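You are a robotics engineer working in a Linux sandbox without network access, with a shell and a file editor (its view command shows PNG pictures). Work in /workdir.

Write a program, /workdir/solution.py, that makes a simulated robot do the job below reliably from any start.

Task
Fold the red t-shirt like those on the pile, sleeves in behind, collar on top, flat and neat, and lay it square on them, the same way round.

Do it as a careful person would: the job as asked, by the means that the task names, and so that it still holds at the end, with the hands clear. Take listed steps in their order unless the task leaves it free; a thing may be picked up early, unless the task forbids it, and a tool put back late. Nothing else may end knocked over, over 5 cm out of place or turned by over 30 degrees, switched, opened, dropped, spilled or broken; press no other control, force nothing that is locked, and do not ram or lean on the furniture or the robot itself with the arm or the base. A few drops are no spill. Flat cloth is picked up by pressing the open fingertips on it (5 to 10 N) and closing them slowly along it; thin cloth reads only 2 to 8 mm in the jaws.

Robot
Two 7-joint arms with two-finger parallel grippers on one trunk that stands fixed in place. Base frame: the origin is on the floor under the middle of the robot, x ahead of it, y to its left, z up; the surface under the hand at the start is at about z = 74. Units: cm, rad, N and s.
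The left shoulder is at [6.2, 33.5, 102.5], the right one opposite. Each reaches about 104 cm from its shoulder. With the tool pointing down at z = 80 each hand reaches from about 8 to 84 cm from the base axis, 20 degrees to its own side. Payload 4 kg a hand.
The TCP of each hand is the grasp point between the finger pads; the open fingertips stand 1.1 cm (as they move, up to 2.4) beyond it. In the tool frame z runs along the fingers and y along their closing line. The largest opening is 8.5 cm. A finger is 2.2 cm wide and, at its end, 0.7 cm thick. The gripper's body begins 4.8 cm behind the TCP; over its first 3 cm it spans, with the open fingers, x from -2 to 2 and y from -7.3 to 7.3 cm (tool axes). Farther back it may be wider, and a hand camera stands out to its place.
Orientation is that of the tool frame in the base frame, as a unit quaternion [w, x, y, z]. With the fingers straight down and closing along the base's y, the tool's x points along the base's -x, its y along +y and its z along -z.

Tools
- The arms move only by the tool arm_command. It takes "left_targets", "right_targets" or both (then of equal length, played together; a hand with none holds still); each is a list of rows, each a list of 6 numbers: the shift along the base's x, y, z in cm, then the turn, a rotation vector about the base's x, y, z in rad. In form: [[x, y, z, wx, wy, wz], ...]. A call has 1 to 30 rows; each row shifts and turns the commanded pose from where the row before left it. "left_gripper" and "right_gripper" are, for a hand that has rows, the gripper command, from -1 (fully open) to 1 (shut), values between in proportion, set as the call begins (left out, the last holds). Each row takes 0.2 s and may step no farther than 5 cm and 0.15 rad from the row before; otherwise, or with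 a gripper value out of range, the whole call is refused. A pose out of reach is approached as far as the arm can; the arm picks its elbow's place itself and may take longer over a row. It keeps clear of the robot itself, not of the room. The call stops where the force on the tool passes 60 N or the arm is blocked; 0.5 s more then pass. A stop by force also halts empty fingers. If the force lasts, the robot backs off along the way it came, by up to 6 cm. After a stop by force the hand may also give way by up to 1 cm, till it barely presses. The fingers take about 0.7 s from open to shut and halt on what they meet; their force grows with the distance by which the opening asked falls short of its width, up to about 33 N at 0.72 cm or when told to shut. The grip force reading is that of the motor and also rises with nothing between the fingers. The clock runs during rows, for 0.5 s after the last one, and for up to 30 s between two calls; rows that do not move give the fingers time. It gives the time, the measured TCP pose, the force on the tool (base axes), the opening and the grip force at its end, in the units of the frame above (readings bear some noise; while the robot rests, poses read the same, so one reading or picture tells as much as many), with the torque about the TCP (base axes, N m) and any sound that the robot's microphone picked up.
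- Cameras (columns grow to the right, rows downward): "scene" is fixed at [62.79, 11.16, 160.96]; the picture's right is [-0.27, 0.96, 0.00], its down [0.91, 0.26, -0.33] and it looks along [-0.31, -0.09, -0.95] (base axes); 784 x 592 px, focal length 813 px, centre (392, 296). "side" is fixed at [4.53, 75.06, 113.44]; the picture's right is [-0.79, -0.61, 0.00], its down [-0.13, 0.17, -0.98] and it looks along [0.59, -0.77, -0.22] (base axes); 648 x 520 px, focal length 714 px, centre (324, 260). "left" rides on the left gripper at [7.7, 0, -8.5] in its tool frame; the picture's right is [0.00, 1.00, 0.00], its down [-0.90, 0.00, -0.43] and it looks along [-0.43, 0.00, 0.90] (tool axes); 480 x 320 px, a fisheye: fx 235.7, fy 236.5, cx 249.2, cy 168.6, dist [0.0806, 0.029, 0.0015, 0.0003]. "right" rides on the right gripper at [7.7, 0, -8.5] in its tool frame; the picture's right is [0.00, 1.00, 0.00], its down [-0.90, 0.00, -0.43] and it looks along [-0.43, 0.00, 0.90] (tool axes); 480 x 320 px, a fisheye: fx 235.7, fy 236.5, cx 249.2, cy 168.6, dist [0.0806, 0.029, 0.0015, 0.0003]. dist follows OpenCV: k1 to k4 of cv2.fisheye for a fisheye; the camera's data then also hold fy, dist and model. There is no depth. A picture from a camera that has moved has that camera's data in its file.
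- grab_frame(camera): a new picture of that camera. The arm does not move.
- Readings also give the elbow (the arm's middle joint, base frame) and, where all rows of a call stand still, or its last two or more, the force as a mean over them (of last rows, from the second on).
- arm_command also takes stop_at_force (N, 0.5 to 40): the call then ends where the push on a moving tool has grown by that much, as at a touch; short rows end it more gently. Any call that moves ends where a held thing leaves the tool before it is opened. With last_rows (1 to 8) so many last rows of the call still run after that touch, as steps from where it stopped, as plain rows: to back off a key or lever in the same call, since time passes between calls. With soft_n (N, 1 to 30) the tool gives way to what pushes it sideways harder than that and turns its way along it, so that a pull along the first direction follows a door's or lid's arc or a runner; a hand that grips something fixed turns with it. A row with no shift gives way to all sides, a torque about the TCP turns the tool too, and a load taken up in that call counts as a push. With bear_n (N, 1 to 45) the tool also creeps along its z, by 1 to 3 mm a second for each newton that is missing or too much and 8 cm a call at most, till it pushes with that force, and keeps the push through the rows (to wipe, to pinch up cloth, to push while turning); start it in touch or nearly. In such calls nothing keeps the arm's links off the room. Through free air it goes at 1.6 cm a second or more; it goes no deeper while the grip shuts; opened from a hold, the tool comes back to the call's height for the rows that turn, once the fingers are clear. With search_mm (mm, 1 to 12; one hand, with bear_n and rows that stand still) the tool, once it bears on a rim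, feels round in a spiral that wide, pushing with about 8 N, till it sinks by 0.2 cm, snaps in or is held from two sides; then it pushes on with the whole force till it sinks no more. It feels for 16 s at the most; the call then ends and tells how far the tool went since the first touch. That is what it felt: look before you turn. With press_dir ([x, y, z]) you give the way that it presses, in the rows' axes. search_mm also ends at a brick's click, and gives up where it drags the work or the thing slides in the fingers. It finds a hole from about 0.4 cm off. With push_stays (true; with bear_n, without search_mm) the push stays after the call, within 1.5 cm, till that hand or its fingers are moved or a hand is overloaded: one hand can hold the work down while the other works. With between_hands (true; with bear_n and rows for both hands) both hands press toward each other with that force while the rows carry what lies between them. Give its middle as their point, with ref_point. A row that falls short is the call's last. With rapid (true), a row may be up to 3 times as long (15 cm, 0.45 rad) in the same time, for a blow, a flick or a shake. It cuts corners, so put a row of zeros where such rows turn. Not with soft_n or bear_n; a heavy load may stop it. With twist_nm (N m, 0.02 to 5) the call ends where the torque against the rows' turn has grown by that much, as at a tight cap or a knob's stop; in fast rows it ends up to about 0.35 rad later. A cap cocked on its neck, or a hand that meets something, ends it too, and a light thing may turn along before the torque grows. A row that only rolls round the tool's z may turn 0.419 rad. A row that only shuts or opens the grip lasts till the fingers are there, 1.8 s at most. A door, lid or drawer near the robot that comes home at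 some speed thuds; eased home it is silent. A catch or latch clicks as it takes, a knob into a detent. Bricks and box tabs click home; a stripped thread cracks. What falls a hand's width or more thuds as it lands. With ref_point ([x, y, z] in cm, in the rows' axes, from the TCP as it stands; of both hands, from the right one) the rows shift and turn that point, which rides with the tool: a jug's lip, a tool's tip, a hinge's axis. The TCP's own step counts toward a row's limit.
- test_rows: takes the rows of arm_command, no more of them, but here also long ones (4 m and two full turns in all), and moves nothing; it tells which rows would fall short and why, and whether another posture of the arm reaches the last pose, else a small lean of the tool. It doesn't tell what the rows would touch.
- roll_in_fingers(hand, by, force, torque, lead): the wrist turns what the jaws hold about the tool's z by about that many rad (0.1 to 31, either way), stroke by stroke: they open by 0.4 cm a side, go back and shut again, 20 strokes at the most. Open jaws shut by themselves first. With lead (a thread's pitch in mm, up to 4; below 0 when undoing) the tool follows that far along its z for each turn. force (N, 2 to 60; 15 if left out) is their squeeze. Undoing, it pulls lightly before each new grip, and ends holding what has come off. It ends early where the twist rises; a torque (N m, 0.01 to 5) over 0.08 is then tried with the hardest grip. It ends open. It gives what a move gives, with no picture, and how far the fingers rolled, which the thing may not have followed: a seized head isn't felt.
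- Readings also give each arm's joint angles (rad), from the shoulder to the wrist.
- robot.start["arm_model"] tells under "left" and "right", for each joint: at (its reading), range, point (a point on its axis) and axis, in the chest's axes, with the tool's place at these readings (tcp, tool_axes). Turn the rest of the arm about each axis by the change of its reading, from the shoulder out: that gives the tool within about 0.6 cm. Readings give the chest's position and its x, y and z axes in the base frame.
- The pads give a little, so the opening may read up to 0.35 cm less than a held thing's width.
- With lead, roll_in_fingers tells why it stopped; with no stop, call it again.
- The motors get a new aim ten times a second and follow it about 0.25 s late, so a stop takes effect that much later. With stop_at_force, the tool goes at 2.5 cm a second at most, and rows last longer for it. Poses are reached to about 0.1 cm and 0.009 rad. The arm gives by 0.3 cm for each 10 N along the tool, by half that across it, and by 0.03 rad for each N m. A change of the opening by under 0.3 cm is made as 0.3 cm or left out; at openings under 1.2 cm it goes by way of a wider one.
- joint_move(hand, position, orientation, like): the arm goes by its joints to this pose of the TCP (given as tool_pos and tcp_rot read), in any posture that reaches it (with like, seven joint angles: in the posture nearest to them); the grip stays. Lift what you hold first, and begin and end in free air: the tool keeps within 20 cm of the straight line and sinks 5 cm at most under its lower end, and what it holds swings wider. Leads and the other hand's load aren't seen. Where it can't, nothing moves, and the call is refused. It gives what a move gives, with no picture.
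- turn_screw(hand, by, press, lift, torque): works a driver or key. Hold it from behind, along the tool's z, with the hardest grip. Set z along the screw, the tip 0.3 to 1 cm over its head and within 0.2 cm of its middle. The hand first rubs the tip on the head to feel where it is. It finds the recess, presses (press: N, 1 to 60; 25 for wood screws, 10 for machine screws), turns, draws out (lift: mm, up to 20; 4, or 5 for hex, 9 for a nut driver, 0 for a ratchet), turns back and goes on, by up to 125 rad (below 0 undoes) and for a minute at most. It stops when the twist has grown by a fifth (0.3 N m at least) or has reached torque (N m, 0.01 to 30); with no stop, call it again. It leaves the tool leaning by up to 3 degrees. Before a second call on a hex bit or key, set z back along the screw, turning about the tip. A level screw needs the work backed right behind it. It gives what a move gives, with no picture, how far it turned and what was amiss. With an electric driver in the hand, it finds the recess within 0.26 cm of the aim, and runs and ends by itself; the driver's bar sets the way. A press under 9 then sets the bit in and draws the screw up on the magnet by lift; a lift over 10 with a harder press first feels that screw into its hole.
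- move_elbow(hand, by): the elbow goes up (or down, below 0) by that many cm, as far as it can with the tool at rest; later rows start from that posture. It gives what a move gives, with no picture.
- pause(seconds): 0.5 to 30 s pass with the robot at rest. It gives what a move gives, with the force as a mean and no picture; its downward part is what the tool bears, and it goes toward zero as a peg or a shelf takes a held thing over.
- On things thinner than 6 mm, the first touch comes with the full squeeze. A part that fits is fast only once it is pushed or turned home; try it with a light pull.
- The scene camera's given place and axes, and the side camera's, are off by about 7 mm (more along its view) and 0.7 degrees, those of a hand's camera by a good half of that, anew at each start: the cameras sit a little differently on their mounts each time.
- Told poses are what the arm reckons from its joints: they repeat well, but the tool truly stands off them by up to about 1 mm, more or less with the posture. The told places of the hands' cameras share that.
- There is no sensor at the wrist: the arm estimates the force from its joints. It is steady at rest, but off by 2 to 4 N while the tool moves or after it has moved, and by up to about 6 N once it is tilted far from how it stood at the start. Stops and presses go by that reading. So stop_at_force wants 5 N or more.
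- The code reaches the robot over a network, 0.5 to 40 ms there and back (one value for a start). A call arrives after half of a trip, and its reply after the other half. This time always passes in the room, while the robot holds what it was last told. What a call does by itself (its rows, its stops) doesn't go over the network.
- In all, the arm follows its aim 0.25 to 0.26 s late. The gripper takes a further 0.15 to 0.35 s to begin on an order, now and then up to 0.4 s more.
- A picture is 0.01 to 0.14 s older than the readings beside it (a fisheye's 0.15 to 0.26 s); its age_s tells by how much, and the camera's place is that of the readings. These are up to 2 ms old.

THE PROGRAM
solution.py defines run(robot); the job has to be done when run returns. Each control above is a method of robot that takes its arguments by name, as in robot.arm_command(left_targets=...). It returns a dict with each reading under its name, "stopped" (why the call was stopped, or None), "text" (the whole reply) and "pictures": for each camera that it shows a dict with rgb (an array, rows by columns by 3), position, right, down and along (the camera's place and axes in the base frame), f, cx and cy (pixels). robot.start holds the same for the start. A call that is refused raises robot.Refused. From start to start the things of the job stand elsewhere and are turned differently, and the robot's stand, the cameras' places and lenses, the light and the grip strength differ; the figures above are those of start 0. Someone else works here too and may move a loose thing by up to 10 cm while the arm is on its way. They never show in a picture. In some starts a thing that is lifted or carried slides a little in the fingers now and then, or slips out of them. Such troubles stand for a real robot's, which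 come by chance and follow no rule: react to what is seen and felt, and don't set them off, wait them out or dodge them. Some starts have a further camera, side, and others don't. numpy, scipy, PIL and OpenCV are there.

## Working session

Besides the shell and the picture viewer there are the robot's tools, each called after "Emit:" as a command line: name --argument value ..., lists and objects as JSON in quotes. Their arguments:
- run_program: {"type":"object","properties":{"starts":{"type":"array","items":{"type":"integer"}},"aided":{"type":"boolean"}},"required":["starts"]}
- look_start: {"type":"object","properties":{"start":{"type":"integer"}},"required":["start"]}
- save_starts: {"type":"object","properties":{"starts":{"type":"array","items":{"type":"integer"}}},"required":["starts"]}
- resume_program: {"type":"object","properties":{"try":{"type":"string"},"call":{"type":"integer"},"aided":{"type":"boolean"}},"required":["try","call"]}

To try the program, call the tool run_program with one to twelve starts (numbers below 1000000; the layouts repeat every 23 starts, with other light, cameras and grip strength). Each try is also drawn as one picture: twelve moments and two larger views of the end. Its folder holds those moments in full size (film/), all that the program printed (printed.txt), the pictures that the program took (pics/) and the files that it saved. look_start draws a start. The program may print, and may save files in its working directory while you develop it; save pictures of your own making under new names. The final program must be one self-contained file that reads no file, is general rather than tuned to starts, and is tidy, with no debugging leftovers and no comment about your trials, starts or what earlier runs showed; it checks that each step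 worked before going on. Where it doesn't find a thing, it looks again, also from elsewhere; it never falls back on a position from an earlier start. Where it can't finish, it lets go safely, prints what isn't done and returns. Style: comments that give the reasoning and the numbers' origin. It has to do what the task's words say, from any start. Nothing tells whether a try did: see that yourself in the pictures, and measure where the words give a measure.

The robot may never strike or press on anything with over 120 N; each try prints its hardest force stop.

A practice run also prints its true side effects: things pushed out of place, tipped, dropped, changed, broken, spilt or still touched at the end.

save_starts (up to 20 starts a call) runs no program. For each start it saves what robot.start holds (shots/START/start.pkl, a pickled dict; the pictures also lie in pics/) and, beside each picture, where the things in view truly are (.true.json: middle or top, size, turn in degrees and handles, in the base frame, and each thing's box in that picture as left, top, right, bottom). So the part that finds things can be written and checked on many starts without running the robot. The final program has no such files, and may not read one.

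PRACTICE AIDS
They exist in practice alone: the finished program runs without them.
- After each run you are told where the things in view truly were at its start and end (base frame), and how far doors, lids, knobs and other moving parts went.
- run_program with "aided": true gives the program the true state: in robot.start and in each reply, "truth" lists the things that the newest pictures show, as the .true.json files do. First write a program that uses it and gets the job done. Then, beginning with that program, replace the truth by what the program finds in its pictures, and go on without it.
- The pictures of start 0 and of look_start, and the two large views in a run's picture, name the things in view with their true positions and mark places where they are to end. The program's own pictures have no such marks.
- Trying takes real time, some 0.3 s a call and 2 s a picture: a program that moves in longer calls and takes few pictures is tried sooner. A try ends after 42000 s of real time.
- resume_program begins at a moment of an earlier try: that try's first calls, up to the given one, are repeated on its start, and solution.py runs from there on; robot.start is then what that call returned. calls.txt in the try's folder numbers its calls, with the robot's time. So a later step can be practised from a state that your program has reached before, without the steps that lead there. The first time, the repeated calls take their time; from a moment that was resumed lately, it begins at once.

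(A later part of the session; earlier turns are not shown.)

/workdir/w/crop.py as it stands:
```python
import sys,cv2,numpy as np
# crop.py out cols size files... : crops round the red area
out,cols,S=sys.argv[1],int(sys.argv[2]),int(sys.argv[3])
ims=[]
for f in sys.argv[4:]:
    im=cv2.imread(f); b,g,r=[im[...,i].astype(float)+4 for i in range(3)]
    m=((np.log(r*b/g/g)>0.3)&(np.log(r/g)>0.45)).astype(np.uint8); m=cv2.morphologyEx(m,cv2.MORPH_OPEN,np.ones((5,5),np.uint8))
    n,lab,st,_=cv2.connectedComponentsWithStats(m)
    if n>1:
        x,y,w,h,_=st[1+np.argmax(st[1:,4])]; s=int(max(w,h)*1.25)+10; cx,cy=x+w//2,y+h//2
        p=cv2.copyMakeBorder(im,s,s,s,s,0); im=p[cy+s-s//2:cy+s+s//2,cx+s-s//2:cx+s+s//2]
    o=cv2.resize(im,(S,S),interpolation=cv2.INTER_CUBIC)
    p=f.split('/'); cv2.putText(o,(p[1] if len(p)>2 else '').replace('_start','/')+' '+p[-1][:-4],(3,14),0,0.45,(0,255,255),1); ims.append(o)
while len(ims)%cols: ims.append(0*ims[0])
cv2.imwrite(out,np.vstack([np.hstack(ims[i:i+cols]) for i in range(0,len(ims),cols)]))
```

```bash
cd /workdir; cut -c1-260 runs/017_start39/log.txt | sed -n 1,400p | tail -150
```

```text
layout 16 {'CUFF_ARC': 0.55}
  t=52.1 dt=4.3 rows=17 real=13  L [40.16,45.23,98.47] F[-1.0,-1.5,1.7] w=0.0 g=18.6 J[-0.3,0.2,0.0,1.8,-0.0,1.1,0.4] R [41.07,-22.15,114.41] F[0.8,-0.3,-1.0] w=3.19 g=0.1 J[0.8,0.2,0.7,1.4,-0.2,1.7,0.3]
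  t=53.5 dt=1.4 rows=4 real=3  L [40.17,45.23,98.47] F[-0.8,-1.5,1.7] w=0.0 g=18.7 J[-0.3,0.2,0.0,1.8,-0.0,1.1,0.4] R [49.09,-16.52,114.38] F[0.0,-1.5,-1.8] w=3.19 g=0.1 J[0.9,0.2,0.7,1.4,-0.2,1.4,0.2]
shirt area 346.0 TRUTH c[[50.7, -17.4, 74.1], [46.6, -12.1, 74.1], [44.0, -8.7, 74.5], [56.3, -23.4, 74.1]] n[47.4, -5.5, 74.1] open 0.24 top 81.3
hem None
place [54.0, -18.0, 0.0] cost 0.0 0.0 0.0
## draw_out t 53.5 real 201
  t=57.0 dt=3.5 rows=7 real=7  R [40.21,-45.36,98.54] F[1.6,-1.2,-1.0] w=3.19 g=0.0 J[0.4,0.3,0.9,1.9,-0.2,1.1,0.6]
pinch left [57.36, -24.22] 4.02
  t=60.6 dt=3.6 rows=15 real=9  L [57.09,-24.18,86.31] F[-0.4,0.2,1.1] w=3.19 g=0.0 J[0.8,1.1,-0.2,0.7,0.2,1.1,-0.2]
  t=61.9 dt=1.3 rows=4 real=38  L [57.38,-24.49,76.89] F[0.0,0.7,5.7] w=3.19 g=0.4 J[0.8,1.3,-0.2,0.6,0.2,1.1,-0.2]
  t=67.5 dt=5.6 rows=1 real=398  L [57.33,-24.59,76.96] F[0.3,-1.8,6.2] w=0.68 g=10.0 J[0.8,1.3,-0.2,0.6,0.2,1.1,-0.2]
   got (0.68, 10.0, 0.22)
  t=72.6 dt=5.1 rows=23 real=332  L [47.94,-4.19,86.38] F[0.6,-1.7,0.0] w=0.47 g=22.7 J[0.7,0.8,-0.1,1.3,0.1,1.0,-0.8]
  t=74.7 dt=2.1 rows=4 real=153  L [47.94,2.78,86.43] F[-0.8,-1.3,1.7] w=0.47 g=22.4 J[0.6,0.7,-0.1,1.5,0.1,1.0,-0.7] R [43.0,-34.7,100.45] F[0.3,-0.7,2.2] w=3.19 g=0.0 J[0.7,0.3,0.9,1.8,-0.2,1.2,0.3]
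pinch right [40.11, -33.46] 2.89
  t=77.3 dt=2.6 rows=10 real=142  R [39.99,-33.47,86.26] F[0.7,-0.6,-1.4] w=3.19 g=0.1 J[0.4,0.4,0.5,2.1,-0.3,0.7,1.6]
  t=78.7 dt=1.4 rows=4 real=72  R [40.06,-33.55,76.6] F[-2.5,-1.5,9.4] w=3.25 g=1.3 J[0.2,0.6,0.3,2.2,-0.5,0.4,1.8]
  t=84.2 dt=5.5 rows=1 real=324  R [40.22,-33.58,76.65] F[0.8,-0.4,8.8] w=0.47 g=3.2 J[0.2,0.6,0.3,2.2,-0.5,0.4,1.8]
   got (0.47, 3.2, 0.0)
## lay_by_corners t 84.2 real 1686
  t=89.3 dt=5.1 rows=22 real=300  L [69.91,1.46,78.03] F[-0.2,1.2,1.0] w=0.47 g=22.7 J[0.5,1.2,-0.0,0.7,0.0,1.2,-0.7] R [69.9,-37.67,77.94] F[1.5,-1.2,0.1] w=0.25 g=22.8 J[0.1,1.1,0.4,1.0,-0.4,1.1,1.8]
  t=91.2 dt=1.9 rows=4 real=63  L [69.65,1.55,90.05] F[0.3,-0.1,-0.9] w=3.69 g=0.0 J[0.5,1.0,-0.0,0.7,0.0,1.3,-0.7] R [69.94,-37.65,89.96] F[3.6,-1.1,-0.6] w=3.72 g=0.1 J[0.1,0.9,0.5,0.9,-0.4,1.4,1.8]
  t=94.4 dt=3.2 rows=12 real=18  L [40.14,45.21,98.46] F[-1.1,-0.3,2.8] w=3.69 g=0.0 J[-0.4,0.2,-0.0,1.8,0.0,1.1,0.3] R [43.37,-22.82,114.43] F[1.1,0.9,-0.5] w=3.72 g=0.0 J[0.8,0.2,0.8,1.3,-0.2,1.7,0.2]
  t=95.8 dt=1.4 rows=4 real=4  L [40.14,45.21,98.48] F[-1.1,-0.9,3.0] w=3.69 g=0.0 J[-0.4,0.2,-0.0,1.8,0.0,1.1,0.3] R [53.4,-18.17,114.43] F[-0.1,0.8,-1.9] w=3.72 g=0.1 J[0.9,0.3,0.8,1.3,-0.3,1.4,0.2]
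shirt area 944.64 TRUTH c[[63.4, -24.5, 74.2], [68.7, -39.3, 75.4], [39.2, -28.8, 74.8], [68.1, 0.9, 74.6]] n[47.3, -4.0, 74.2] open 0.63 top 78.8
hem None
place [56.0, -20.0, 0.0] cost 0.0 0.0
pinch left [70.05, 1.92] -0.83 right [40.96, -28.41] 2.36
  t=100.0 dt=4.2 rows=11 real=14  L [69.81,1.94,86.38] F[0.2,-1.6,0.4] w=3.15 g=0.1 J[0.5,1.0,0.1,0.7,0.0,1.2,-1.2] R [40.94,-28.3,86.34] F[0.1,1.5,-0.5] w=3.25 g=0.1 J[0.6,0.4,0.6,2.1,-0.4,0.7,1.0]
  t=101.4 dt=1.4 rows=4 real=33  L [70.11,1.82,76.7] F[-1.3,-1.0,3.7] w=3.19 g=0.4 J[0.5,1.3,0.1,0.6,-0.0,1.3,-1.2] R [40.95,-28.36,76.53] F[1.5,0.9,8.3] w=3.25 g=0.8 J[0.4,0.6,0.4,2.2,-0.6,0.4,1.3]
  t=107.0 dt=5.6 rows=1 real=362  L [70.13,1.74,76.79] F[0.5,-0.3,7.0] w=0.68 g=7.7 J[0.5,1.3,0.1,0.6,-0.0,1.3,-1.2] R [40.98,-28.39,76.63] F[1.4,-0.1,7.6] w=0.4 g=8.1 J[0.4,0.6,0.4,2.2,-0.6,0.4,1.3]
   got (0.68, 7.7, 0.06) (0.4, 8.1, 0.0)
## lay_by_corners t 107.0 real 2490
  t=113.4 dt=6.4 rows=25 real=302  L [40.01,0.29,77.95] F[-0.5,-0.2,0.2] w=0.61 g=6.1 J[0.8,0.7,0.1,1.8,-0.1,0.7,-2.1] R [39.94,-40.43,78.02] F[2.1,0.8,0.0] w=0.36 g=7.3 J[-0.0,0.6,0.3,2.2,-0.4,0.4,2.2]
  t=115.4 dt=2.0 rows=4 real=81  L [39.97,0.38,89.98] F[-1.8,-0.2,0.1] w=3.72 g=0.1 J[0.9,0.5,0.2,1.7,-0.1,1.0,-2.2] R [39.94,-40.48,89.98] F[0.0,-1.1,-0.1] w=3.65 g=0.1 J[0.2,0.3,0.5,2.1,-0.2,0.8,2.0]
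  t=118.6 dt=3.2 rows=12 real=12  L [40.21,45.2,98.41] F[-0.5,-0.3,1.1] w=3.72 g=0.0 J[-1.1,0.4,-1.1,1.8,0.4,1.2,-0.0] R [44.11,-23.94,114.47] F[0.2,-1.2,-0.6] w=3.65 g=0.1 J[0.7,0.2,0.6,1.3,-0.1,1.6,0.2]
  t=120.8 dt=2.2 rows=4 real=9  L [40.2,45.18,98.4] F[0.1,-0.6,0.9] w=3.72 g=0.1 J[-1.1,0.4,-1.1,1.8,0.4,1.2,-0.0] R [55.37,-20.14,114.39] F[0.7,-0.2,-0.3] w=3.65 g=0.0 J[0.7,0.3,0.6,1.2,-0.2,1.4,0.2]
shirt area 1038.84 TRUTH c[[66.1, 0.5, 74.2], [72.2, -31.0, 75.1], [38.9, -42.2, 74.3], [40.5, -1.8, 75.3]] n[51.1, -19.1, 74.2] open 0.69 top 77.2
hem [[71.8, -31.45], [66.47, -0.4]]
## lay_by_hem t 120.8 real 2899
place [54.0, 8.0, 0.5] cost 0.0 0.05 0.04
pinch left [65.27, -2.48] 1.74 right [70.05, -29.81] 1.74
  t=134.8 dt=14.0 rows=12 real=39  L [65.29,-2.46,86.47] F[-0.6,-0.5,1.6] w=3.19 g=0.1 J[0.4,1.1,-0.7,0.7,0.6,1.4,-0.9] R [70.05,-29.7,86.31] F[-0.1,0.4,-1.6] w=3.15 g=0.0 J[0.3,1.0,0.5,1.0,-0.4,1.3,0.4]
  t=136.2 dt=1.4 rows=4 real=42  L [65.41,-2.56,76.63] F[0.1,-1.0,4.8] w=3.25 g=0.3 J[0.4,1.3,-0.6,0.7,0.6,1.3,-0.9] R [70.07,-29.76,76.56] F[-1.2,0.0,3.7] w=3.15 g=0.4 J[0.3,1.1,0.5,1.0,-0.5,1.1,0.4]
  t=138.6 dt=2.4 rows=1 real=174  L [65.42,-2.73,76.75] F[-1.3,-4.3,4.7] w=0.44 g=22.7 J[0.4,1.3,-0.6,0.7,0.6,1.3,-0.9] R [70.1,-29.53,76.61] F[0.1,0.7,4.7] w=0.4 g=22.4 J[0.3,1.1,0.5,1.0,-0.5,1.1,0.4]
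   got (0.44, 22.7, 0.0) (0.4, 22.4, 0.0)
  t=145.2 dt=6.6 rows=30 real=408  L [61.85,27.86,80.17] F[-0.5,-3.3,3.2] w=0.4 g=22.3 J[-0.2,0.9,-0.5,1.4,0.5,1.0,-0.9] R [74.41,3.6,80.25] F[-0.1,1.4,1.2] w=0.4 g=23.4 J[0.6,1.2,0.4,0.7,-0.4,1.0,0.2]
  t=145.9 dt=0.7 rows=1 real=45  L [64.96,29.56,77.89] F[0.0,-3.5,0.9] w=0.4 g=23.1 J[-0.2,1.0,-0.5,1.3,0.5,1.0,-0.9] R [77.39,5.04,78.28] F[0.8,-0.1,-1.2] w=0.4 g=22.9 J[0.6,1.2,0.4,0.7,-0.5,0.8,0.2]
  t=148.6 dt=2.7 rows=4 real=54  L [64.9,29.61,89.64] F[-0.4,-0.6,3.2] w=3.72 g=0.0 J[-0.2,0.9,-0.6,1.1,0.5,1.3,-0.8] R [77.29,4.91,89.87] F[0.5,-2.2,-0.8] w=3.72 g=0.0 J[0.6,1.1,0.4,0.7,-0.5,1.0,0.2]
  t=152.7 dt=4.1 rows=14 real=11  L [42.4,15.15,114.42] F[-2.4,-0.2,0.4] w=3.72 g=0.0 J[-0.2,0.3,-1.0,1.3,0.3,1.6,-0.2] R [40.3,-45.44,98.5] F[0.5,-0.7,0.2] w=3.72 g=0.0 J[0.2,0.2,0.7,1.9,-0.2,1.1,0.5]
  t=154.1 dt=1.4 rows=4 real=4  L [53.55,8.13,114.34] F[0.5,-1.4,1.2] w=3.72 g=0.0 J[-0.0,0.5,-1.0,1.1,0.5,1.5,-0.3] R [40.26,-45.43,98.52] F[-1.9,-0.6,-0.2] w=3.72 g=0.0 J[0.2,0.2,0.7,1.9,-0.2,1.1,0.5]
shirt area 1395.48 TRUTH c[[66.8, 30.9, 74.2], [81.0, 4.3, 74.2], [54.7, -10.7, 74.1], [38.8, 20.8, 74.1]] n[35.8, -0.1, 74.2] open 0.93 top 77.4
   = place [54.69, 8.88, 0.45] misfit 0.42 ends [-21.61, 22.05] wide [20.7, -19.75] edges [15.3, 16.3, 16.4, 19.9, 16.0] [15.3, 15.8, 16.0, 19.9, 16.7] TRUTH c[[66.8, 30.9, 74.2], [81.0, 4.3, 74.2], [54.7, -10.7, 74.1], [38.8, 20.8, 74.1]] n[35.8, -0.1, 74.2] 
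  t=157.2 dt=3.1 rows=8 real=9  L [32.39,6.5,88.46] F[-1.0,0.2,-0.4] w=3.72 g=0.0 J[0.1,0.4,-0.9,2.2,0.7,0.6,-0.6] R [40.26,-45.42,98.52] F[-1.6,-1.0,-0.8] w=3.72 g=0.1 J[0.2,0.2,0.7,1.9,-0.2,1.1,0.5]
   = front 2.74
  t=159.2 dt=2.0 rows=7 real=5  L [42.43,15.74,114.56] F[1.2,-0.3,2.5] w=3.72 g=0.0 J[-0.3,0.3,-1.1,1.3,0.3,1.6,-0.2] R [40.26,-45.42,98.53] F[1.6,-0.6,-1.3] w=3.72 g=0.1 J[0.2,0.2,0.7,1.9,-0.2,1.1,0.5]
  t=161.3 dt=2.1 rows=4 real=4  L [54.2,9.05,114.59] F[-1.8,-1.4,-0.7] w=3.72 g=0.1 J[-0.1,0.5,-1.0,1.1,0.5,1.5,-0.3] R [40.26,-45.42,98.51] F[1.9,0.9,-1.0] w=3.72 g=0.0 J[0.2,0.2,0.7,1.9,-0.2,1.1,0.5]
shirt area 1395.08 TRUTH c[[66.8, 30.9, 74.2], [81.0, 4.3, 74.2], [54.7, -10.7, 74.1], [38.8, 20.8, 74.1]] n[35.8, -0.1, 74.2] open 0.93 top 77.4
   = place [54.76, 8.65, 0.47] misfit 0.41 ends [-21.7, 21.84] wide [21.26, -19.34] edges [15.2, 16.4, 16.8, 20.3, 16.2] [15.3, 15.7, 15.6, 19.5, 16.5] TRUTH c[[66.8, 30.9, 74.2], [81.0, 4.3, 74.2], [54.7, -10.7, 74.1], [38.8, 20.8, 74.1]] n[35.8, -0.1, 74.2] 
## spread_sleeves t 161.3 real 3718
pinch left [33.67, 16.48] 6.75 right [48.45, -13.02] 6.75
  t=164.0 dt=2.7 rows=8 real=7  L [33.41,16.21,86.62] F[-0.9,-2.3,0.4] w=3.19 g=0.0 J[-0.1,0.5,-1.0,2.2,0.8,0.8,-0.3] R [48.18,-13.11,86.53] F[-0.3,-1.8,0.2] w=3.19 g=0.0 J[1.0,0.6,0.8,1.8,-0.6,0.9,-0.9]
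  t=165.6 dt=1.6 rows=4 real=34  L [33.46,16.26,76.64] F[-0.9,-1.1,1.2] w=3.25 g=0.2 J[0.1,0.7,-0.7,2.3,1.2,0.6,-0.7] R [48.22,-13.22,76.53] F[1.9,-1.4,-0.5] w=3.19 g=0.0 J[0.9,0.8,0.7,1.9,-0.8,0.6,-0.8]
  t=166.9 dt=1.3 rows=1 real=46  L [33.47,16.26,76.68] F[-0.6,-1.2,2.0] w=0.25 g=22.6 J[0.1,0.7,-0.7,2.3,1.2,0.6,-0.7] R [48.24,-13.17,76.59] F[1.9,-1.9,1.4] w=0.25 g=23.2 J[0.9,0.8,0.7,1.9,-0.8,0.6,-0.8]
   got (0.25, 22.6, 0.1) (0.25, 23.2, 0.1)
  t=170.1 dt=3.2 rows=9 real=87  L [33.1,15.45,77.99] F[-1.2,0.3,0.7] w=0.25 g=22.6 J[0.1,0.8,-0.8,2.1,0.9,0.9,-0.4] R [47.34,-13.07,77.93] F[0.4,0.5,-0.9] w=0.25 g=23.0 J[1.1,0.9,0.9,1.8,-0.7,0.8,-1.1]
   led TRUTH c[[66.8, 30.9, 74.2], [81.0, 4.3, 74.2], [54.7, -10.7, 74.1], [38.8, 20.8, 74.1]] n[35.8, -0.1, 74.2] open 0.93 top 77.4
  t=171.5 dt=1.4 rows=1 real=32  L [33.08,15.46,77.99] F[-1.2,0.2,0.7] w=3.04 g=0.1 J[0.1,0.8,-0.8,2.1,0.9,0.9,-0.4] R [47.34,-13.07,77.93] F[0.5,0.5,-0.9] w=3.04 g=0.0 J[1.1,0.9,0.9,1.8,-0.7,0.8,-1.1]
  t=173.1 dt=1.6 rows=5 real=18  L [31.21,14.51,89.03] F[-0.7,-0.8,1.0] w=3.04 g=0.0 J[-0.0,0.6,-1.1,2.0,0.6,1.1,-0.2] R [45.49,-14.02,88.93] F[-0.1,-0.7,-0.3] w=3.04 g=0.0 J[1.3,0.7,1.1,1.8,-0.5,1.0,-1.1]
  t=175.7 dt=2.6 rows=9 real=6  L [42.56,15.61,114.66] F[-1.4,-3.0,1.2] w=3.04 g=0.0 J[-0.3,0.4,-1.1,1.3,0.3,1.6,-0.3] R [40.21,-45.46,98.57] F[-0.1,-2.1,-1.9] w=3.04 g=0.0 J[-0.0,0.2,0.4,1.9,-0.1,1.1,0.5]
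  t=177.9 dt=2.2 rows=4 real=6  L [54.2,8.76,114.61] F[0.8,-1.5,2.3] w=3.04 g=0.0 J[-0.0,0.5,-1.0,1.1,0.5,1.5,-0.3] R [40.22,-45.44,98.55] F[1.0,-2.9,-2.5] w=3.04 g=0.0 J[-0.0,0.2,0.4,1.9,-0.1,1.1,0.5]
shirt area 1414.92 TRUTH c[[64.8, 31.0, 74.7], [79.3, 3.4, 74.5], [53.0, -17.8, 74.1], [36.3, 21.7, 74.1]] n[34.7, -0.9, 74.2] open 0.94 top 76.4
   = place [53.16, 8.02, 0.47] misfit 0.38 ends [-21.29, 21.59] wide [22.3, -23.27] edges [15.5, 16.2, 16.7, 21.7, 16.1] [15.5, 15.9, 15.8, 22.3, 16.7] TRUTH c[[64.8, 31.0, 74.7], [79.3, 3.4, 74.5], [53.0, -17.8, 74.1], [36.3, 21.7, 74.1]] n[34.7, -0.9, 74.2] 
## fold_side t 177.9 real 3971
choice (1, 0) 0.45
choice ('right', 0) 0.0
pinch right [37.31, 23.68] 4.88 left [63.43, 29.93] 5.18
  t=182.7 dt=4.8 rows=15 real=11  L [63.44,29.86,86.62] F[0.4,-1.6,0.1] w=3.04 g=0.1 J[-0.3,0.9,-0.6,1.3,0.5,1.1,-0.8] R [37.38,23.89,86.66] F[0.1,-0.7,-0.8] w=3.04 g=0.1 J[1.1,1.0,0.0,0.8,0.0,1.4,-0.9]
  t=184.9 dt=2.2 rows=4 real=38  L [63.43,29.86,76.6] F[0.9,-0.5,1.9] w=3.04 g=0.1 J[-0.3,1.0,-0.6,1.4,0.6,0.9,-0.9] R [37.25,23.92,76.55] F[1.9,-0.3,-1.5] w=3.04 g=0.1 J[1.1,1.1,0.0,0.9,0.0,1.2,-0.9]
  t=186.2 dt=1.3 rows=1 real=44  L [63.44,29.86,76.7] F[1.8,-0.7,4.5] w=0.25 g=23.1 J[-0.3,1.0,-0.6,1.4,0.6,0.9,-0.9] R [37.25,23.93,76.61] F[1.3,-1.1,0.2] w=0.25 g=22.7 J[1.1,1.1,0.0,0.9,0.0,1.2,-0.9]
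   got (0.25, 22.7, 0.08) (0.25, 23.1, 0.08)
  t=188.5 dt=2.3 rows=8 real=70  L [67.77,21.33,78.06] F[-2.4,-0.4,1.4] w=0.25 g=22.9 J[-0.0,1.1,-0.5,1.1,0.5,1.1,-0.9] R [46.95,3.52,77.91] F[0.5,0.3,-1.4] w=0.25 g=22.8 J[0.6,0.9,-0.2,1.5,0.2,0.8,-0.1]
   led TRUTH c[[64.8, 31.0, 74.7], [79.3, 3.4, 74.5], [53.0, -17.8, 74.1], [36.3, 21.7, 74.1]] n[34.7, -0.9, 74.2] open 0.94 top 76.4
  t=190.0 dt=1.5 rows=1 real=33  L [67.76,21.31,78.04] F[-2.5,-0.4,1.4] w=3.04 g=0.1 J[-0.0,1.1,-0.5,1.1,0.5,1.1,-0.9] R [46.95,3.57,77.92] F[0.2,-0.8,-1.5] w=3.04 g=0.2 J[0.6,0.9,-0.2,1.5,0.2,0.8,-0.1]
  t=192.3 dt=2.3 rows=5 real=33  L [68.98,18.87,88.94] F[-0.3,-3.1,0.9] w=3.04 g=0.1 J[0.0,1.0,-0.6,0.8,0.5,1.4,-0.9] R [48.97,1.5,88.77] F[1.0,-0.2,-0.2] w=3.04 g=0.0 J[0.6,0.7,-0.2,1.4,0.1,1.1,-0.0]
  t=195.8 dt=3.5 rows=11 real=8  L [42.28,15.17,114.6] F[-0.7,-1.3,1.3] w=3.04 g=0.0 J[-0.2,0.4,-1.0,1.3,0.3,1.7,-0.2] R [40.26,-45.35,98.45] F[1.3,-0.3,-1.5] w=3.04 g=0.0 J[-0.2,0.2,0.1,1.8,-0.0,1.1,0.4]
  t=197.3 dt=1.5 rows=4 real=4  L [52.8,8.03,114.53] F[-0.7,-0.7,0.2] w=3.04 g=0.0 J[-0.0,0.5,-1.0,1.1,0.5,1.5,-0.3] R [40.26,-45.36,98.46] F[1.1,-0.5,-0.8] w=3.04 g=0.0 J[-0.2,0.2,0.1,1.8,-0.0,1.1,0.4]
shirt area 1079.76 TRUTH c[[70.4, 20.7, 75.3], [79.1, 4.1, 74.9], [52.9, -17.7, 74.1], [47.0, 2.7, 75.4]] n[34.3, -0.2, 74.2] open 0.74 top 77.0
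   = place [53.01, 8.42, 0.46] misfit 0.19 ends [-21.33, 21.6] wide [9.52, -23.55] edges [9.5, 9.7, 9.1, 8.9, 8.2] [15.0, 15.4, 15.6, 23.1, 15.7] TRUTH c[[70.4, 20.7, 75.3], [79.1, 4.1, 74.9], [52.9, -17.7, 74.1], [47.0, 2.7, 75.4]] n[34.3, -0.2, 74.2] open 0.
## fold_side t 197.3 real 4229
choice ('right', 0) 0.6
pinch right [55.96, -13.58] 2.33 left [76.57, 3.96] 2.03
  t=200.5 dt=3.2 rows=8 real=8  L [76.11,3.4,86.72] F[-0.2,-1.9,-0.1] w=3.04 g=0.2 J[0.4,1.1,-0.4,0.7,0.8,1.2,-1.3] R [56.12,-13.74,86.53] F[-0.5,0.2,0.8] w=3.04 g=0.1 J[0.2,0.7,-0.1,1.4,0.0,1.0,0.4]
  t=202.7 dt=2.2 rows=4 real=38  L [76.31,3.36,76.87] F[0.5,-0.8,3.2] w=3.04 g=0.1 J[0.5,1.3,-0.4,0.5,0.8,1.2,-1.3] R [56.18,-13.7,76.55] F[-0.1,-0.8,-0.3] w=3.04 g=0.0 J[0.2,0.9,-0.1,1.5,0.0,0.8,0.4]
  t=204.0 dt=1.3 rows=1 real=45  L [76.23,3.28,76.92] F[-1.8,-0.9,4.7] w=0.25 g=23.0 J[0.5,1.3,-0.4,0.6,0.8,1.2,-1.3] R [56.14,-13.65,76.62] F[0.9,-0.7,2.9] w=0.32 g=22.8 J[0.2,0.9,-0.1,1.5,0.0,0.8,0.4]
   got (0.32, 22.8, 0.08) (0.25, 23.0, 0.43)
  t=206.9 dt=2.9 rows=8 real=121  L [72.77,11.15,78.04] F[-0.9,-1.2,2.5] w=0.25 g=22.7 J[0.2,1.2,-0.6,0.7,0.6,1.3,-1.0] R [45.72,6.07,78.58] F[1.0,-0.6,1.6] w=0.32 g=22.6 J[0.8,0.9,0.1,1.4,-0.1,0.9,-0.6]
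   led TRUTH c[[70.4, 20.7, 75.3], [79.1, 4.1, 74.9], [52.9, -17.7, 74.1], [47.0, 2.7, 75.4]] n[34.3, -0.2, 74.2] open 0.74 top 77.0
  t=208.3 dt=1.4 rows=1 real=47  L [72.79,11.26,78.07] F[-0.6,0.9,1.8] w=3.04 g=0.1 J[0.1,1.2,-0.6,0.7,0.6,1.3,-1.0] R [45.73,6.07,78.58] F[0.9,-0.4,1.5] w=3.0 g=0.1 J[0.8,0.9,0.1,1.4,-0.1,0.9,-0.6]
  t=210.6 dt=2.3 rows=5 real=39  L [71.56,13.81,89.0] F[-0.3,-0.5,0.6] w=3.04 g=0.0 J[0.1,1.1,-0.7,0.7,0.6,1.4,-1.0] R [45.31,8.84,89.5] F[0.7,-2.1,1.5] w=3.04 g=0.1 J[0.9,0.7,0.1,1.2,-0.1,1.2,-0.6]
  t=213.9 dt=3.3 rows=13 real=10  L [42.0,15.49,114.57] F[-0.4,-0.8,1.9] w=3.04 g=0.1 J[-0.3,0.4,-1.2,1.3,0.3,1.7,-0.3] R [40.24,-45.37,98.49] F[1.5,-3.1,0.5] w=3.04 g=0.1 J[-0.1,0.2,0.4,1.9,-0.1,1.1,0.4]
  t=215.3 dt=1.4 rows=4 real=4  L [52.56,8.37,114.46] F[1.8,-0.7,-0.3] w=3.04 g=0.1 J[-0.1,0.5,-1.1,1.1,0.5,1.5,-0.4] R [40.23,-45.39,98.5] F[0.4,-0.9,0.1] w=3.04 g=0.1 J[-0.1,0.2,0.4,1.9,-0.1,1.1,0.4]
shirt area 767.48 TRUTH c[[71.3, 20.0, 75.3], [74.7, 13.0, 75.3], [40.8, 7.2, 76.4], [47.7, 2.3, 75.4]] n[34.7, -0.7, 74.2] open 0.53 top 77.1
   = place [53.74, 8.24, 0.45] misfit 0.24 ends [-21.63, 21.55] wide [9.47, -9.64] edges [9.2, 9.5, 9.0, 8.7, 8.1] [9.8, 9.2, 9.1, 9.1, 9.1] TRUTH c[[71.3, 20.0, 75.3], [74.7, 13.0, 75.3], [40.8, 7.2, 76.4], [47.7, 2.3, 75.4]] n[34.7, -0.7, 74.2] open 0.53 top
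## fold_in_half t 215.3 real 4556
pinch left [32.63, 5.28] 6.73 right [38.98, -7.2] 6.73
  t=218.8 dt=3.5 rows=9 real=9  L [32.38,5.04,86.78] F[0.2,-1.3,0.2] w=3.04 g=0.1 J[0.1,0.5,-1.0,2.2,0.9,0.7,-0.6] R [38.89,-7.37,86.84] F[3.0,-0.9,-0.1] w=3.33 g=0.1 J[0.7,0.4,0.3,2.0,-0.5,0.7,-1.2]
  t=221.0 dt=2.2 rows=4 real=42  L [32.38,5.01,76.83] F[2.2,0.9,3.5] w=3.08 g=1.1 J[0.4,0.7,-0.6,2.3,1.5,0.4,-1.2] R [38.82,-7.32,76.78] F[0.6,-0.7,0.4] w=3.33 g=0.2 J[0.6,0.7,0.1,2.1,-0.7,0.4,-1.0]
  t=222.3 dt=1.3 rows=1 real=47  L [32.44,5.01,76.96] F[1.2,-0.6,7.1] w=0.0 g=19.0 J[0.4,0.7,-0.6,2.3,1.5,0.4,-1.2] R [38.92,-7.25,76.85] F[1.1,-0.5,1.3] w=0.36 g=23.1 J[0.6,0.7,0.1,2.1,-0.7,0.4,-1.0]
  t=223.6 dt=1.3 rows=1 real=37  L [32.36,4.99,79.25] F[-0.9,-1.4,1.9] w=4.01 g=0.0 J[0.4,0.6,-0.7,2.2,1.3,0.5,-1.0]
  t=224.7 dt=1.1 rows=3 real=40  L [32.4,5.01,76.71] F[-0.1,1.2,5.3] w=4.01 g=0.2 J[0.4,0.7,-0.6,2.3,1.5,0.4,-1.2]
  t=230.2 dt=5.5 rows=1 real=233  L [32.54,4.99,76.91] F[0.3,-0.3,9.1] w=0.65 g=8.6 J[0.4,0.7,-0.6,2.3,1.5,0.4,-1.2]
   got (0.65, 8.6, 0.23) (0.36, 22.8, 0.22)
  t=233.7 dt=3.5 rows=14 real=136  L [72.06,24.08,79.19] F[-1.3,-1.4,3.1] w=0.4 g=3.1 J[-0.3,1.2,-1.0,1.0,0.9,1.2,0.6] R [76.98,10.9,79.2] F[0.2,-2.3,0.6] w=0.36 g=22.9 J[0.5,1.2,0.2,0.7,-0.6,0.8,-1.3]
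  t=235.0 dt=1.3 rows=1 real=36  L [72.0,24.13,79.18] F[-0.6,-1.5,1.3] w=3.0 g=0.0 J[-0.3,1.2,-1.0,1.0,0.9,1.2,0.6] R [76.94,10.93,79.21] F[-0.3,-1.4,-1.0] w=3.04 g=0.2 J[0.5,1.2,0.2,0.7,-0.6,0.8,-1.3]
  t=236.5 dt=1.5 rows=5 real=42  L [73.77,24.99,90.13] F[0.8,-1.6,1.6] w=3.0 g=0.1 J[-0.3,1.1,-1.1,0.8,0.8,1.4,0.7] R [78.54,11.62,90.04] F[1.9,-1.6,-2.5] w=3.04 g=0.0 J[0.5,1.1,0.3,0.7,-0.6,0.8,-1.3]
  t=241.0 dt=4.5 rows=19 real=15  L [40.15,45.15,98.55] F[-0.1,-0.8,0.7] w=3.0 g=0.0 J[-1.2,0.4,-1.1,1.8,0.4,1.2,-0.1] R [48.18,-66.13,105.49] F[0.4,-2.3,-1.1] w=3.04 g=0.2 J[-0.8,0.6,-0.1,1.1,-0.1,1.5,1.7]
  t=243.0 dt=2.0 rows=3 real=6  L [40.16,45.15,98.65] F[-0.9,-0.6,-0.2] w=3.0 g=0.2 J[-1.2,0.4,-1.1,1.8,0.4,1.2,-0.1] R [51.43,-61.81,105.47] F[1.2,-1.0,-0.9] w=3.04 g=0.0 J[-0.7,0.6,-0.1,1.1,-0.2,1.5,1.6]
  t=247.8 dt=4.8 rows=21 real=17  L [40.16,45.16,98.65] F[-0.2,-1.2,1.6] w=3.0 g=0.0 J[-1.2,0.4,-1.1,1.8,0.4,1.2,-0.1] R [57.83,-47.18,105.5] F[-0.6,-0.6,-0.4] w=3.04 g=0.1 J[0.1,0.6,0.6,1.1,-0.2,1.5,-1.4]
  t=248.9 dt=1.1 rows=3 real=3  L [40.17,45.13,98.64] F[-0.2,-1.3,1.7] w=3.0 g=0.1 J[-1.2,0.4,-1.1,1.8,0.4,1.2,-0.1] R [56.17,-52.42,105.47] F[-0.7,1.5,1.0] w=3.04 g=0.1 J[0.1,0.6,0.6,1.1,-0.1,1.5,-1.4]
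pile [54.56, -57.61, 0.51] 21.77 17.96 misfit 0.16 sure 1.95 err [-0.31, -0.08] 1.23
  t=252.7 dt=3.8 rows=14 real=15  L [57.94,16.23,114.63] F[-1.5,-0.8,0.9] w=3.0 g=0.0 J[-0.1,0.6,-1.0,0.9,0.6,1.7,-0.3] R [40.3,-45.34,98.51] F[1.2,-1.8,1.8] w=3.04 g=0.0 J[-0.2,0.2,0.2,1.9,-0.0,1.1,0.4]
shirt area 419.72 TRUTH c[[70.4, 20.4, 75.0], [74.3, 13.5, 74.8], [68.1, 20.9, 74.9], [68.6, 12.1, 75.0]] n[77.9, 20.5, 74.2] open 0.3 top 77.2
   = packet [67.67, 15.03, 0.51] size 24.12 18.87 misfit 0.35 edges [7.4, 9.2, 9.5, 9.7] [9.4, 9.4, 9.4, 9.4] TRUTH c[[70.4, 20.4, 75.0], [74.3, 13.5, 74.8], [68.1, 20.9, 74.9], [68.6, 12.1, 75.0]] n[77.9, 20.5, 74.2] open 0.3 top 77.2
## lay_on_pile t 252.7 real 5249
pinch left [66.38, 23.36] 5.22 right [74.17, 9.38] 2.08
  t=257.2 dt=4.5 rows=14 real=12  L [66.07,23.71,86.67] F[0.2,0.6,-0.7] w=4.01 g=0.1 J[-0.4,0.9,-0.8,1.3,0.5,0.9,-0.9] R [74.27,8.44,86.71] F[1.8,-1.3,-1.5] w=4.05 g=0.0 J[0.4,1.1,-0.1,0.7,-0.3,1.0,0.2]
  t=258.6 dt=1.4 rows=4 real=31  L [66.14,23.69,76.93] F[-1.6,-0.7,8.2] w=4.05 g=0.6 J[-0.3,1.1,-0.7,1.4,0.6,0.8,-1.0] R [74.44,8.61,77.06] F[-1.2,-1.9,2.5] w=4.05 g=0.0 J[0.4,1.3,-0.1,0.6,-0.3,1.0,0.2]
  t=261.6 dt=3.0 rows=5 real=191  L [66.69,22.67,76.98] F[0.1,-3.2,9.3] w=0.68 g=19.2 J[-0.3,1.1,-0.7,1.4,0.6,0.7,-1.0] R [74.08,9.49,77.05] F[-0.2,-2.0,5.0] w=0.65 g=23.0 J[0.4,1.3,-0.1,0.6,-0.3,1.0,0.2]
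   got (0.68, 19.2, 0.28) (0.65, 23.0, 0.43)
  t=263.8 dt=2.2 rows=8 real=104  L [59.31,19.03,97.54] F[-0.2,-3.3,-1.1] w=0.65 g=17.9 J[-0.2,0.5,-0.7,1.7,0.6,0.7,-1.2] R [67.8,5.19,97.38] F[-2.0,1.7,-3.1] w=0.61 g=22.8 J[0.4,0.9,-0.1,0.8,-0.3,1.2,0.1]
   led TRUTH c[[70.4, 20.4, 75.0], [74.3, 13.5, 74.8], [68.1, 20.9, 74.9], [68.6, 12.1, 75.0]] n[77.9, 20.5, 74.2] open 0.3 top 77.2
  t=268.2 dt=4.4 rows=19 real=163  L [42.4,-54.15,97.0] F[4.4,-4.4,-0.1] w=0.61 g=18.1 J[1.3,1.2,-0.1,0.7,1.2,0.5,-2.6] R [51.38,-69.52,97.46] F[0.6,1.4,-1.5] w=0.61 g=22.5 J[-0.9,0.9,-0.1,0.8,-0.3,1.7,1.3]
   led TRUTH c[[63.8, 17.4, 95.0], [68.0, 9.5, 94.0], [62.4, 16.8, 94.3], [63.1, 7.9, 93.1]] n[71.2, 16.5, 94.0] open 0.18 top 98.9
  t=270.1 dt=1.9 rows=6 real=76  L [51.75,-48.7,81.76] F[2.0,-4.5,1.4] w=0.61 g=17.9 J[1.2,1.3,0.1,0.7,1.3,0.3,-2.8] R [61.1,-63.59,82.01] F[-1.2,0.8,0.2] w=0.61 g=22.5 J[-0.7,1.1,-0.1,0.8,-0.3,1.4,1.3]
   led TRUTH c[[47.7, -57.4, 95.1], [51.6, -65.3, 93.7], [46.2, -58.3, 94.7], [46.8, -66.8, 92.8]] n[53.5, -58.5, 92.2] open 0.18 top 97.4
  t=272.2 dt=2.1 rows=1 real=61  L [51.94,-48.47,81.57] F[1.3,-0.9,1.4] w=3.0 g=0.1 J[1.2,1.3,0.1,0.7,1.3,0.3,-2.8] R [61.03,-63.61,81.86] F[0.0,-1.5,-0.4] w=3.0 g=0.0 J[-0.7,1.1,-0.1,0.8,-0.3,1.4,1.3]
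  t=273.9 dt=1.7 rows=5 real=32  L [50.86,-46.69,92.35] F[0.9,-2.7,0.5] w=3.0 g=0.1 J[1.2,1.1,0.1,0.9,1.1,0.4,-2.6] R [61.92,-65.2,92.92] F[-0.2,-1.0,-0.2] w=3.0 g=0.1 J[-0.7,1.0,-0.1,0.7,-0.3,1.5,1.2]
## check_result t 273.9 real 5940
  t=278.5 dt=4.6 rows=20 real=10  L [40.2,45.24,98.61] F[-0.8,1.6,0.9] w=3.0 g=0.1 J[-1.2,0.5,-1.3,1.8,0.5,1.2,-0.2] R [48.22,-66.19,110.46] F[-0.6,-1.0,-0.6] w=3.0 g=0.0 J[-0.8,0.6,-0.1,0.9,-0.1,1.7,1.6]
  t=279.6 dt=1.1 rows=3 real=3  L [40.21,45.22,98.62] F[-1.6,-0.6,1.3] w=3.0 g=0.0 J[-1.2,0.5,-1.3,1.8,0.5,1.2,-0.2] R [51.46,-61.77,110.46] F[-1.6,-0.3,-1.0] w=3.0 g=0.0 J[-0.7,0.6,-0.1,0.9,-0.1,1.7,1.6]
  t=284.4 dt=4.8 rows=21 real=10  L [40.22,45.21,98.62] F[0.1,-1.0,1.2] w=3.0 g=0.0 J[-1.2,0.5,-1.3,1.8,0.5,1.2,-0.2] R [57.82,-47.22,110.46] F[0.8,-0.4,0.5] w=3.0 g=0.1 J[0.0,0.6,0.5,0.9,-0.2,1.7,-1.5]
  t=285.6 dt=1.2 rows=3 real=2  L [40.22,45.2,98.62] F[0.0,-1.2,1.3] w=3.0 g=0.1 J[-1.2,0.5,-1.3,1.8,0.5,1.2,-0.2] R [56.2,-52.45,110.49] F[0.0,-0.9,-0.8] w=3.0 g=0.0 J[0.0,0.6,0.6,0.9,-0.1,1.7,-1.4]
   = result lo [-11.64, -10.84] hi [12.21, 8.77] pile [10.88, 8.98] area 427.2 TRUTH c[[57.4, -51.4, 79.3], [61.2, -59.3, 79.0], [55.6, -52.3, 79.1], [56.0, -61.2, 79.0]] n[64.6, -52.6, 78.3] open 0.3 top 82.1
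{"red": {"name": "red t-shirt", "centre": [54.3, -59.1, 79.4], "corners": [[40.8, -56.0, 79.4], [50.3, -72.1, 79.4], [68.6, -61.5, 78.1], [60.6, -46.9, 79.0]], "top_z": 82.1, "own_corners": [[57.4, -51.4, 79.3], [61.2, -59.3, 79.0], [55.6, -52.3, 79.1], [56.0,
## put_down t 285.6 real 5974
  t=287.6 dt=2.0 rows=4 real=3  L [40.44,45.27,110.6] F[-1.1,1.2,0.3] w=3.72 g=0.0 J[-1.2,0.4,-1.3,1.4,0.4,1.7,-0.1] R [55.87,-52.27,122.42] F[1.8,0.6,-0.1] w=3.69 g=0.0 J[-0.0,0.5,0.6,0.7,-0.1,1.8,-1.4]
  t=290.7 dt=3.1 rows=13 real=6  L [40.22,45.11,98.63] F[-1.0,-0.8,2.2] w=3.72 g=0.0 J[-1.2,0.5,-1.3,1.8,0.5,1.2,-0.2] R [40.25,-45.41,98.49] F[-0.3,-1.6,0.4] w=3.69 g=0.2 J[-0.2,0.2,0.2,1.8,-0.1,1.1,0.4]
END real 5983
```

```bash
cd /workdir; python3 w/crop.py w/s.png 5 380 $(for n in 23 24 26 33 34 36 39 42 45; do ls runs/017_start$n/d*_packet_scene.jpg; done); python3 w/crop.py w/s2.png 5 380 $(for n in 23 24 26 33 34 36 39 42 45; do ls runs/017_start$n/d*_result_scene.jpg; done)
```

```text
(no output)
```

View /workdir/w/s.png

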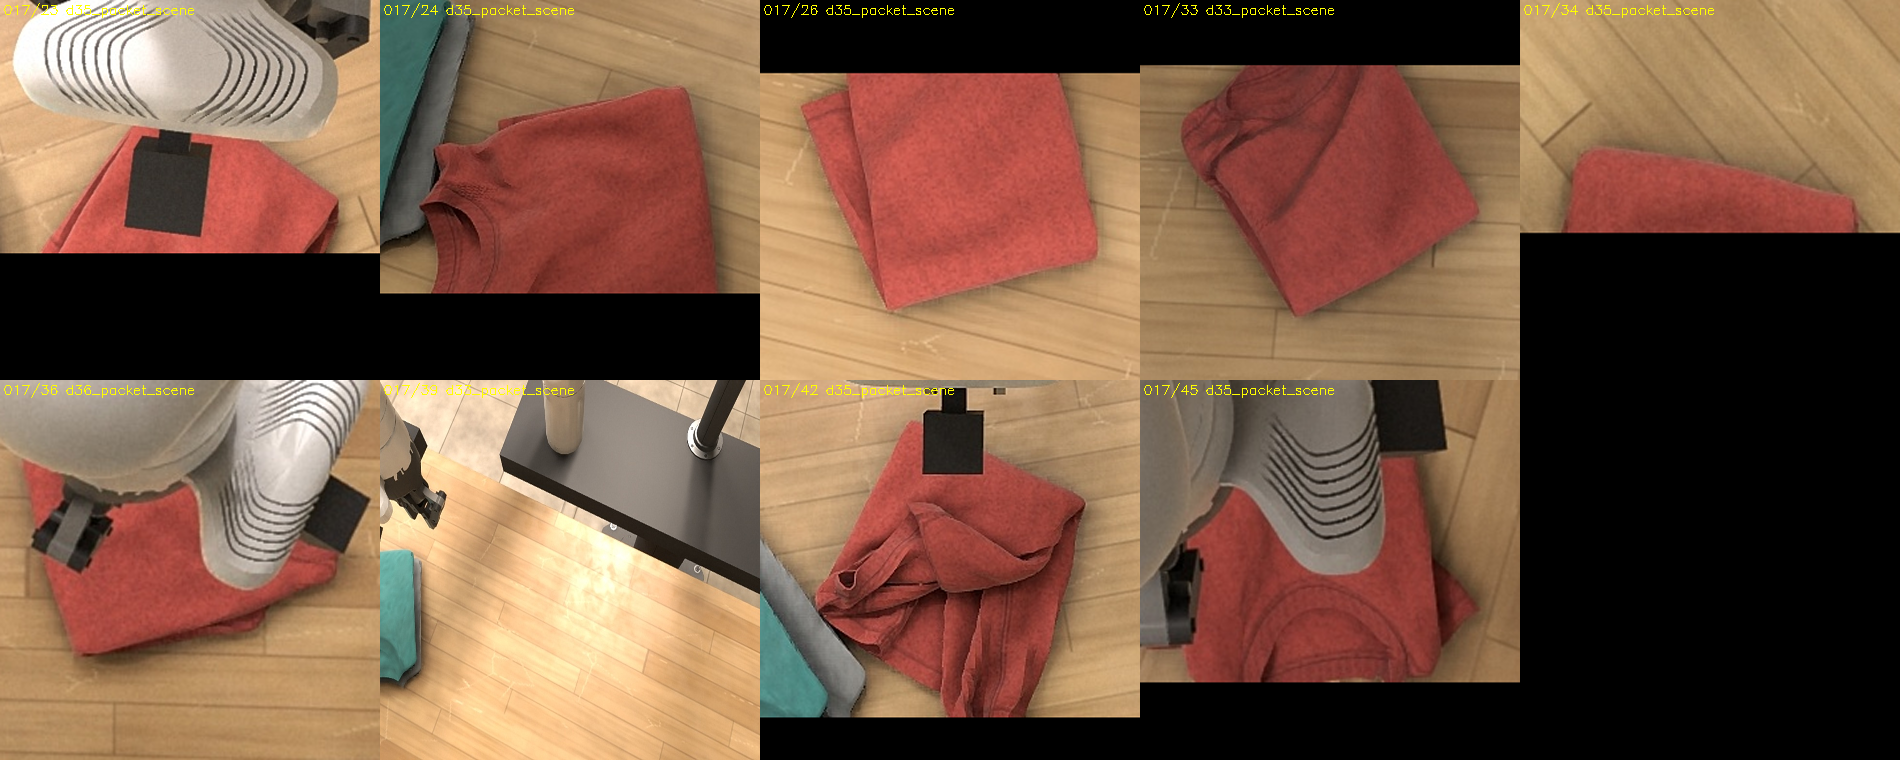

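View /workdir/w/s2.png

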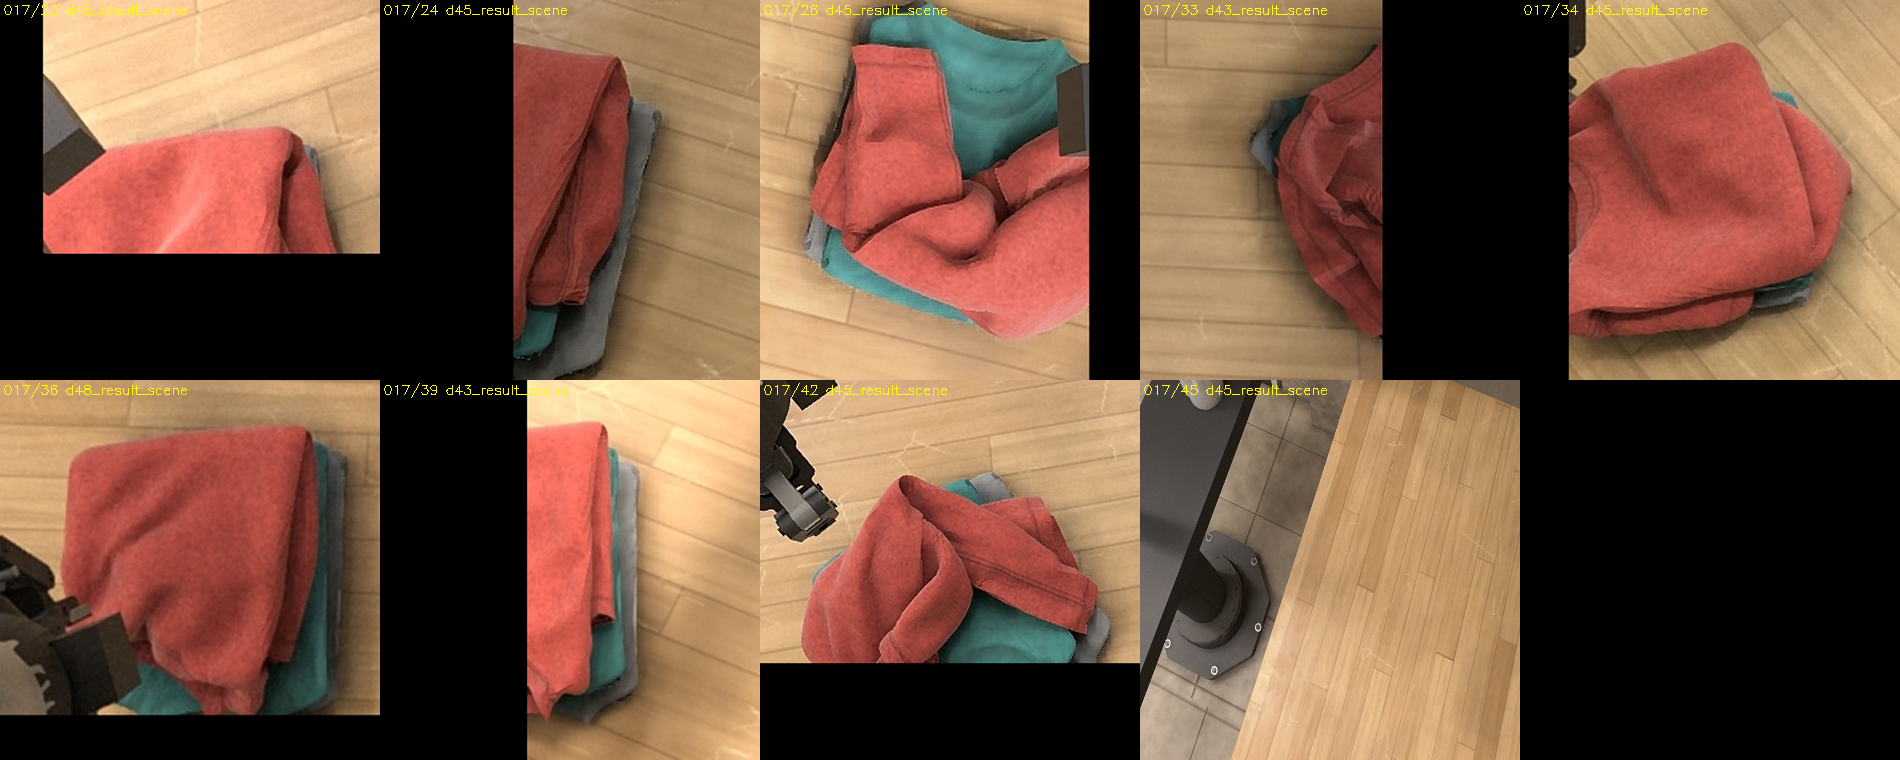

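```bash
cd /workdir; python3 w/crop.py w/s.png 6 320 $(for n in 23 24 26 33 34 36 39 42 45; do ls runs/017_start$n/d*_pinch_lay_on_pile.png runs/017_start$n/d*_result.png; done); python3 w/crop.py w/s2.png 5 380 $(for n in 23 24 26 33 34 36 39 42 45; do ls runs/017_start$n/d*_result_side.jpg; done)
```

```text
(no output)
```

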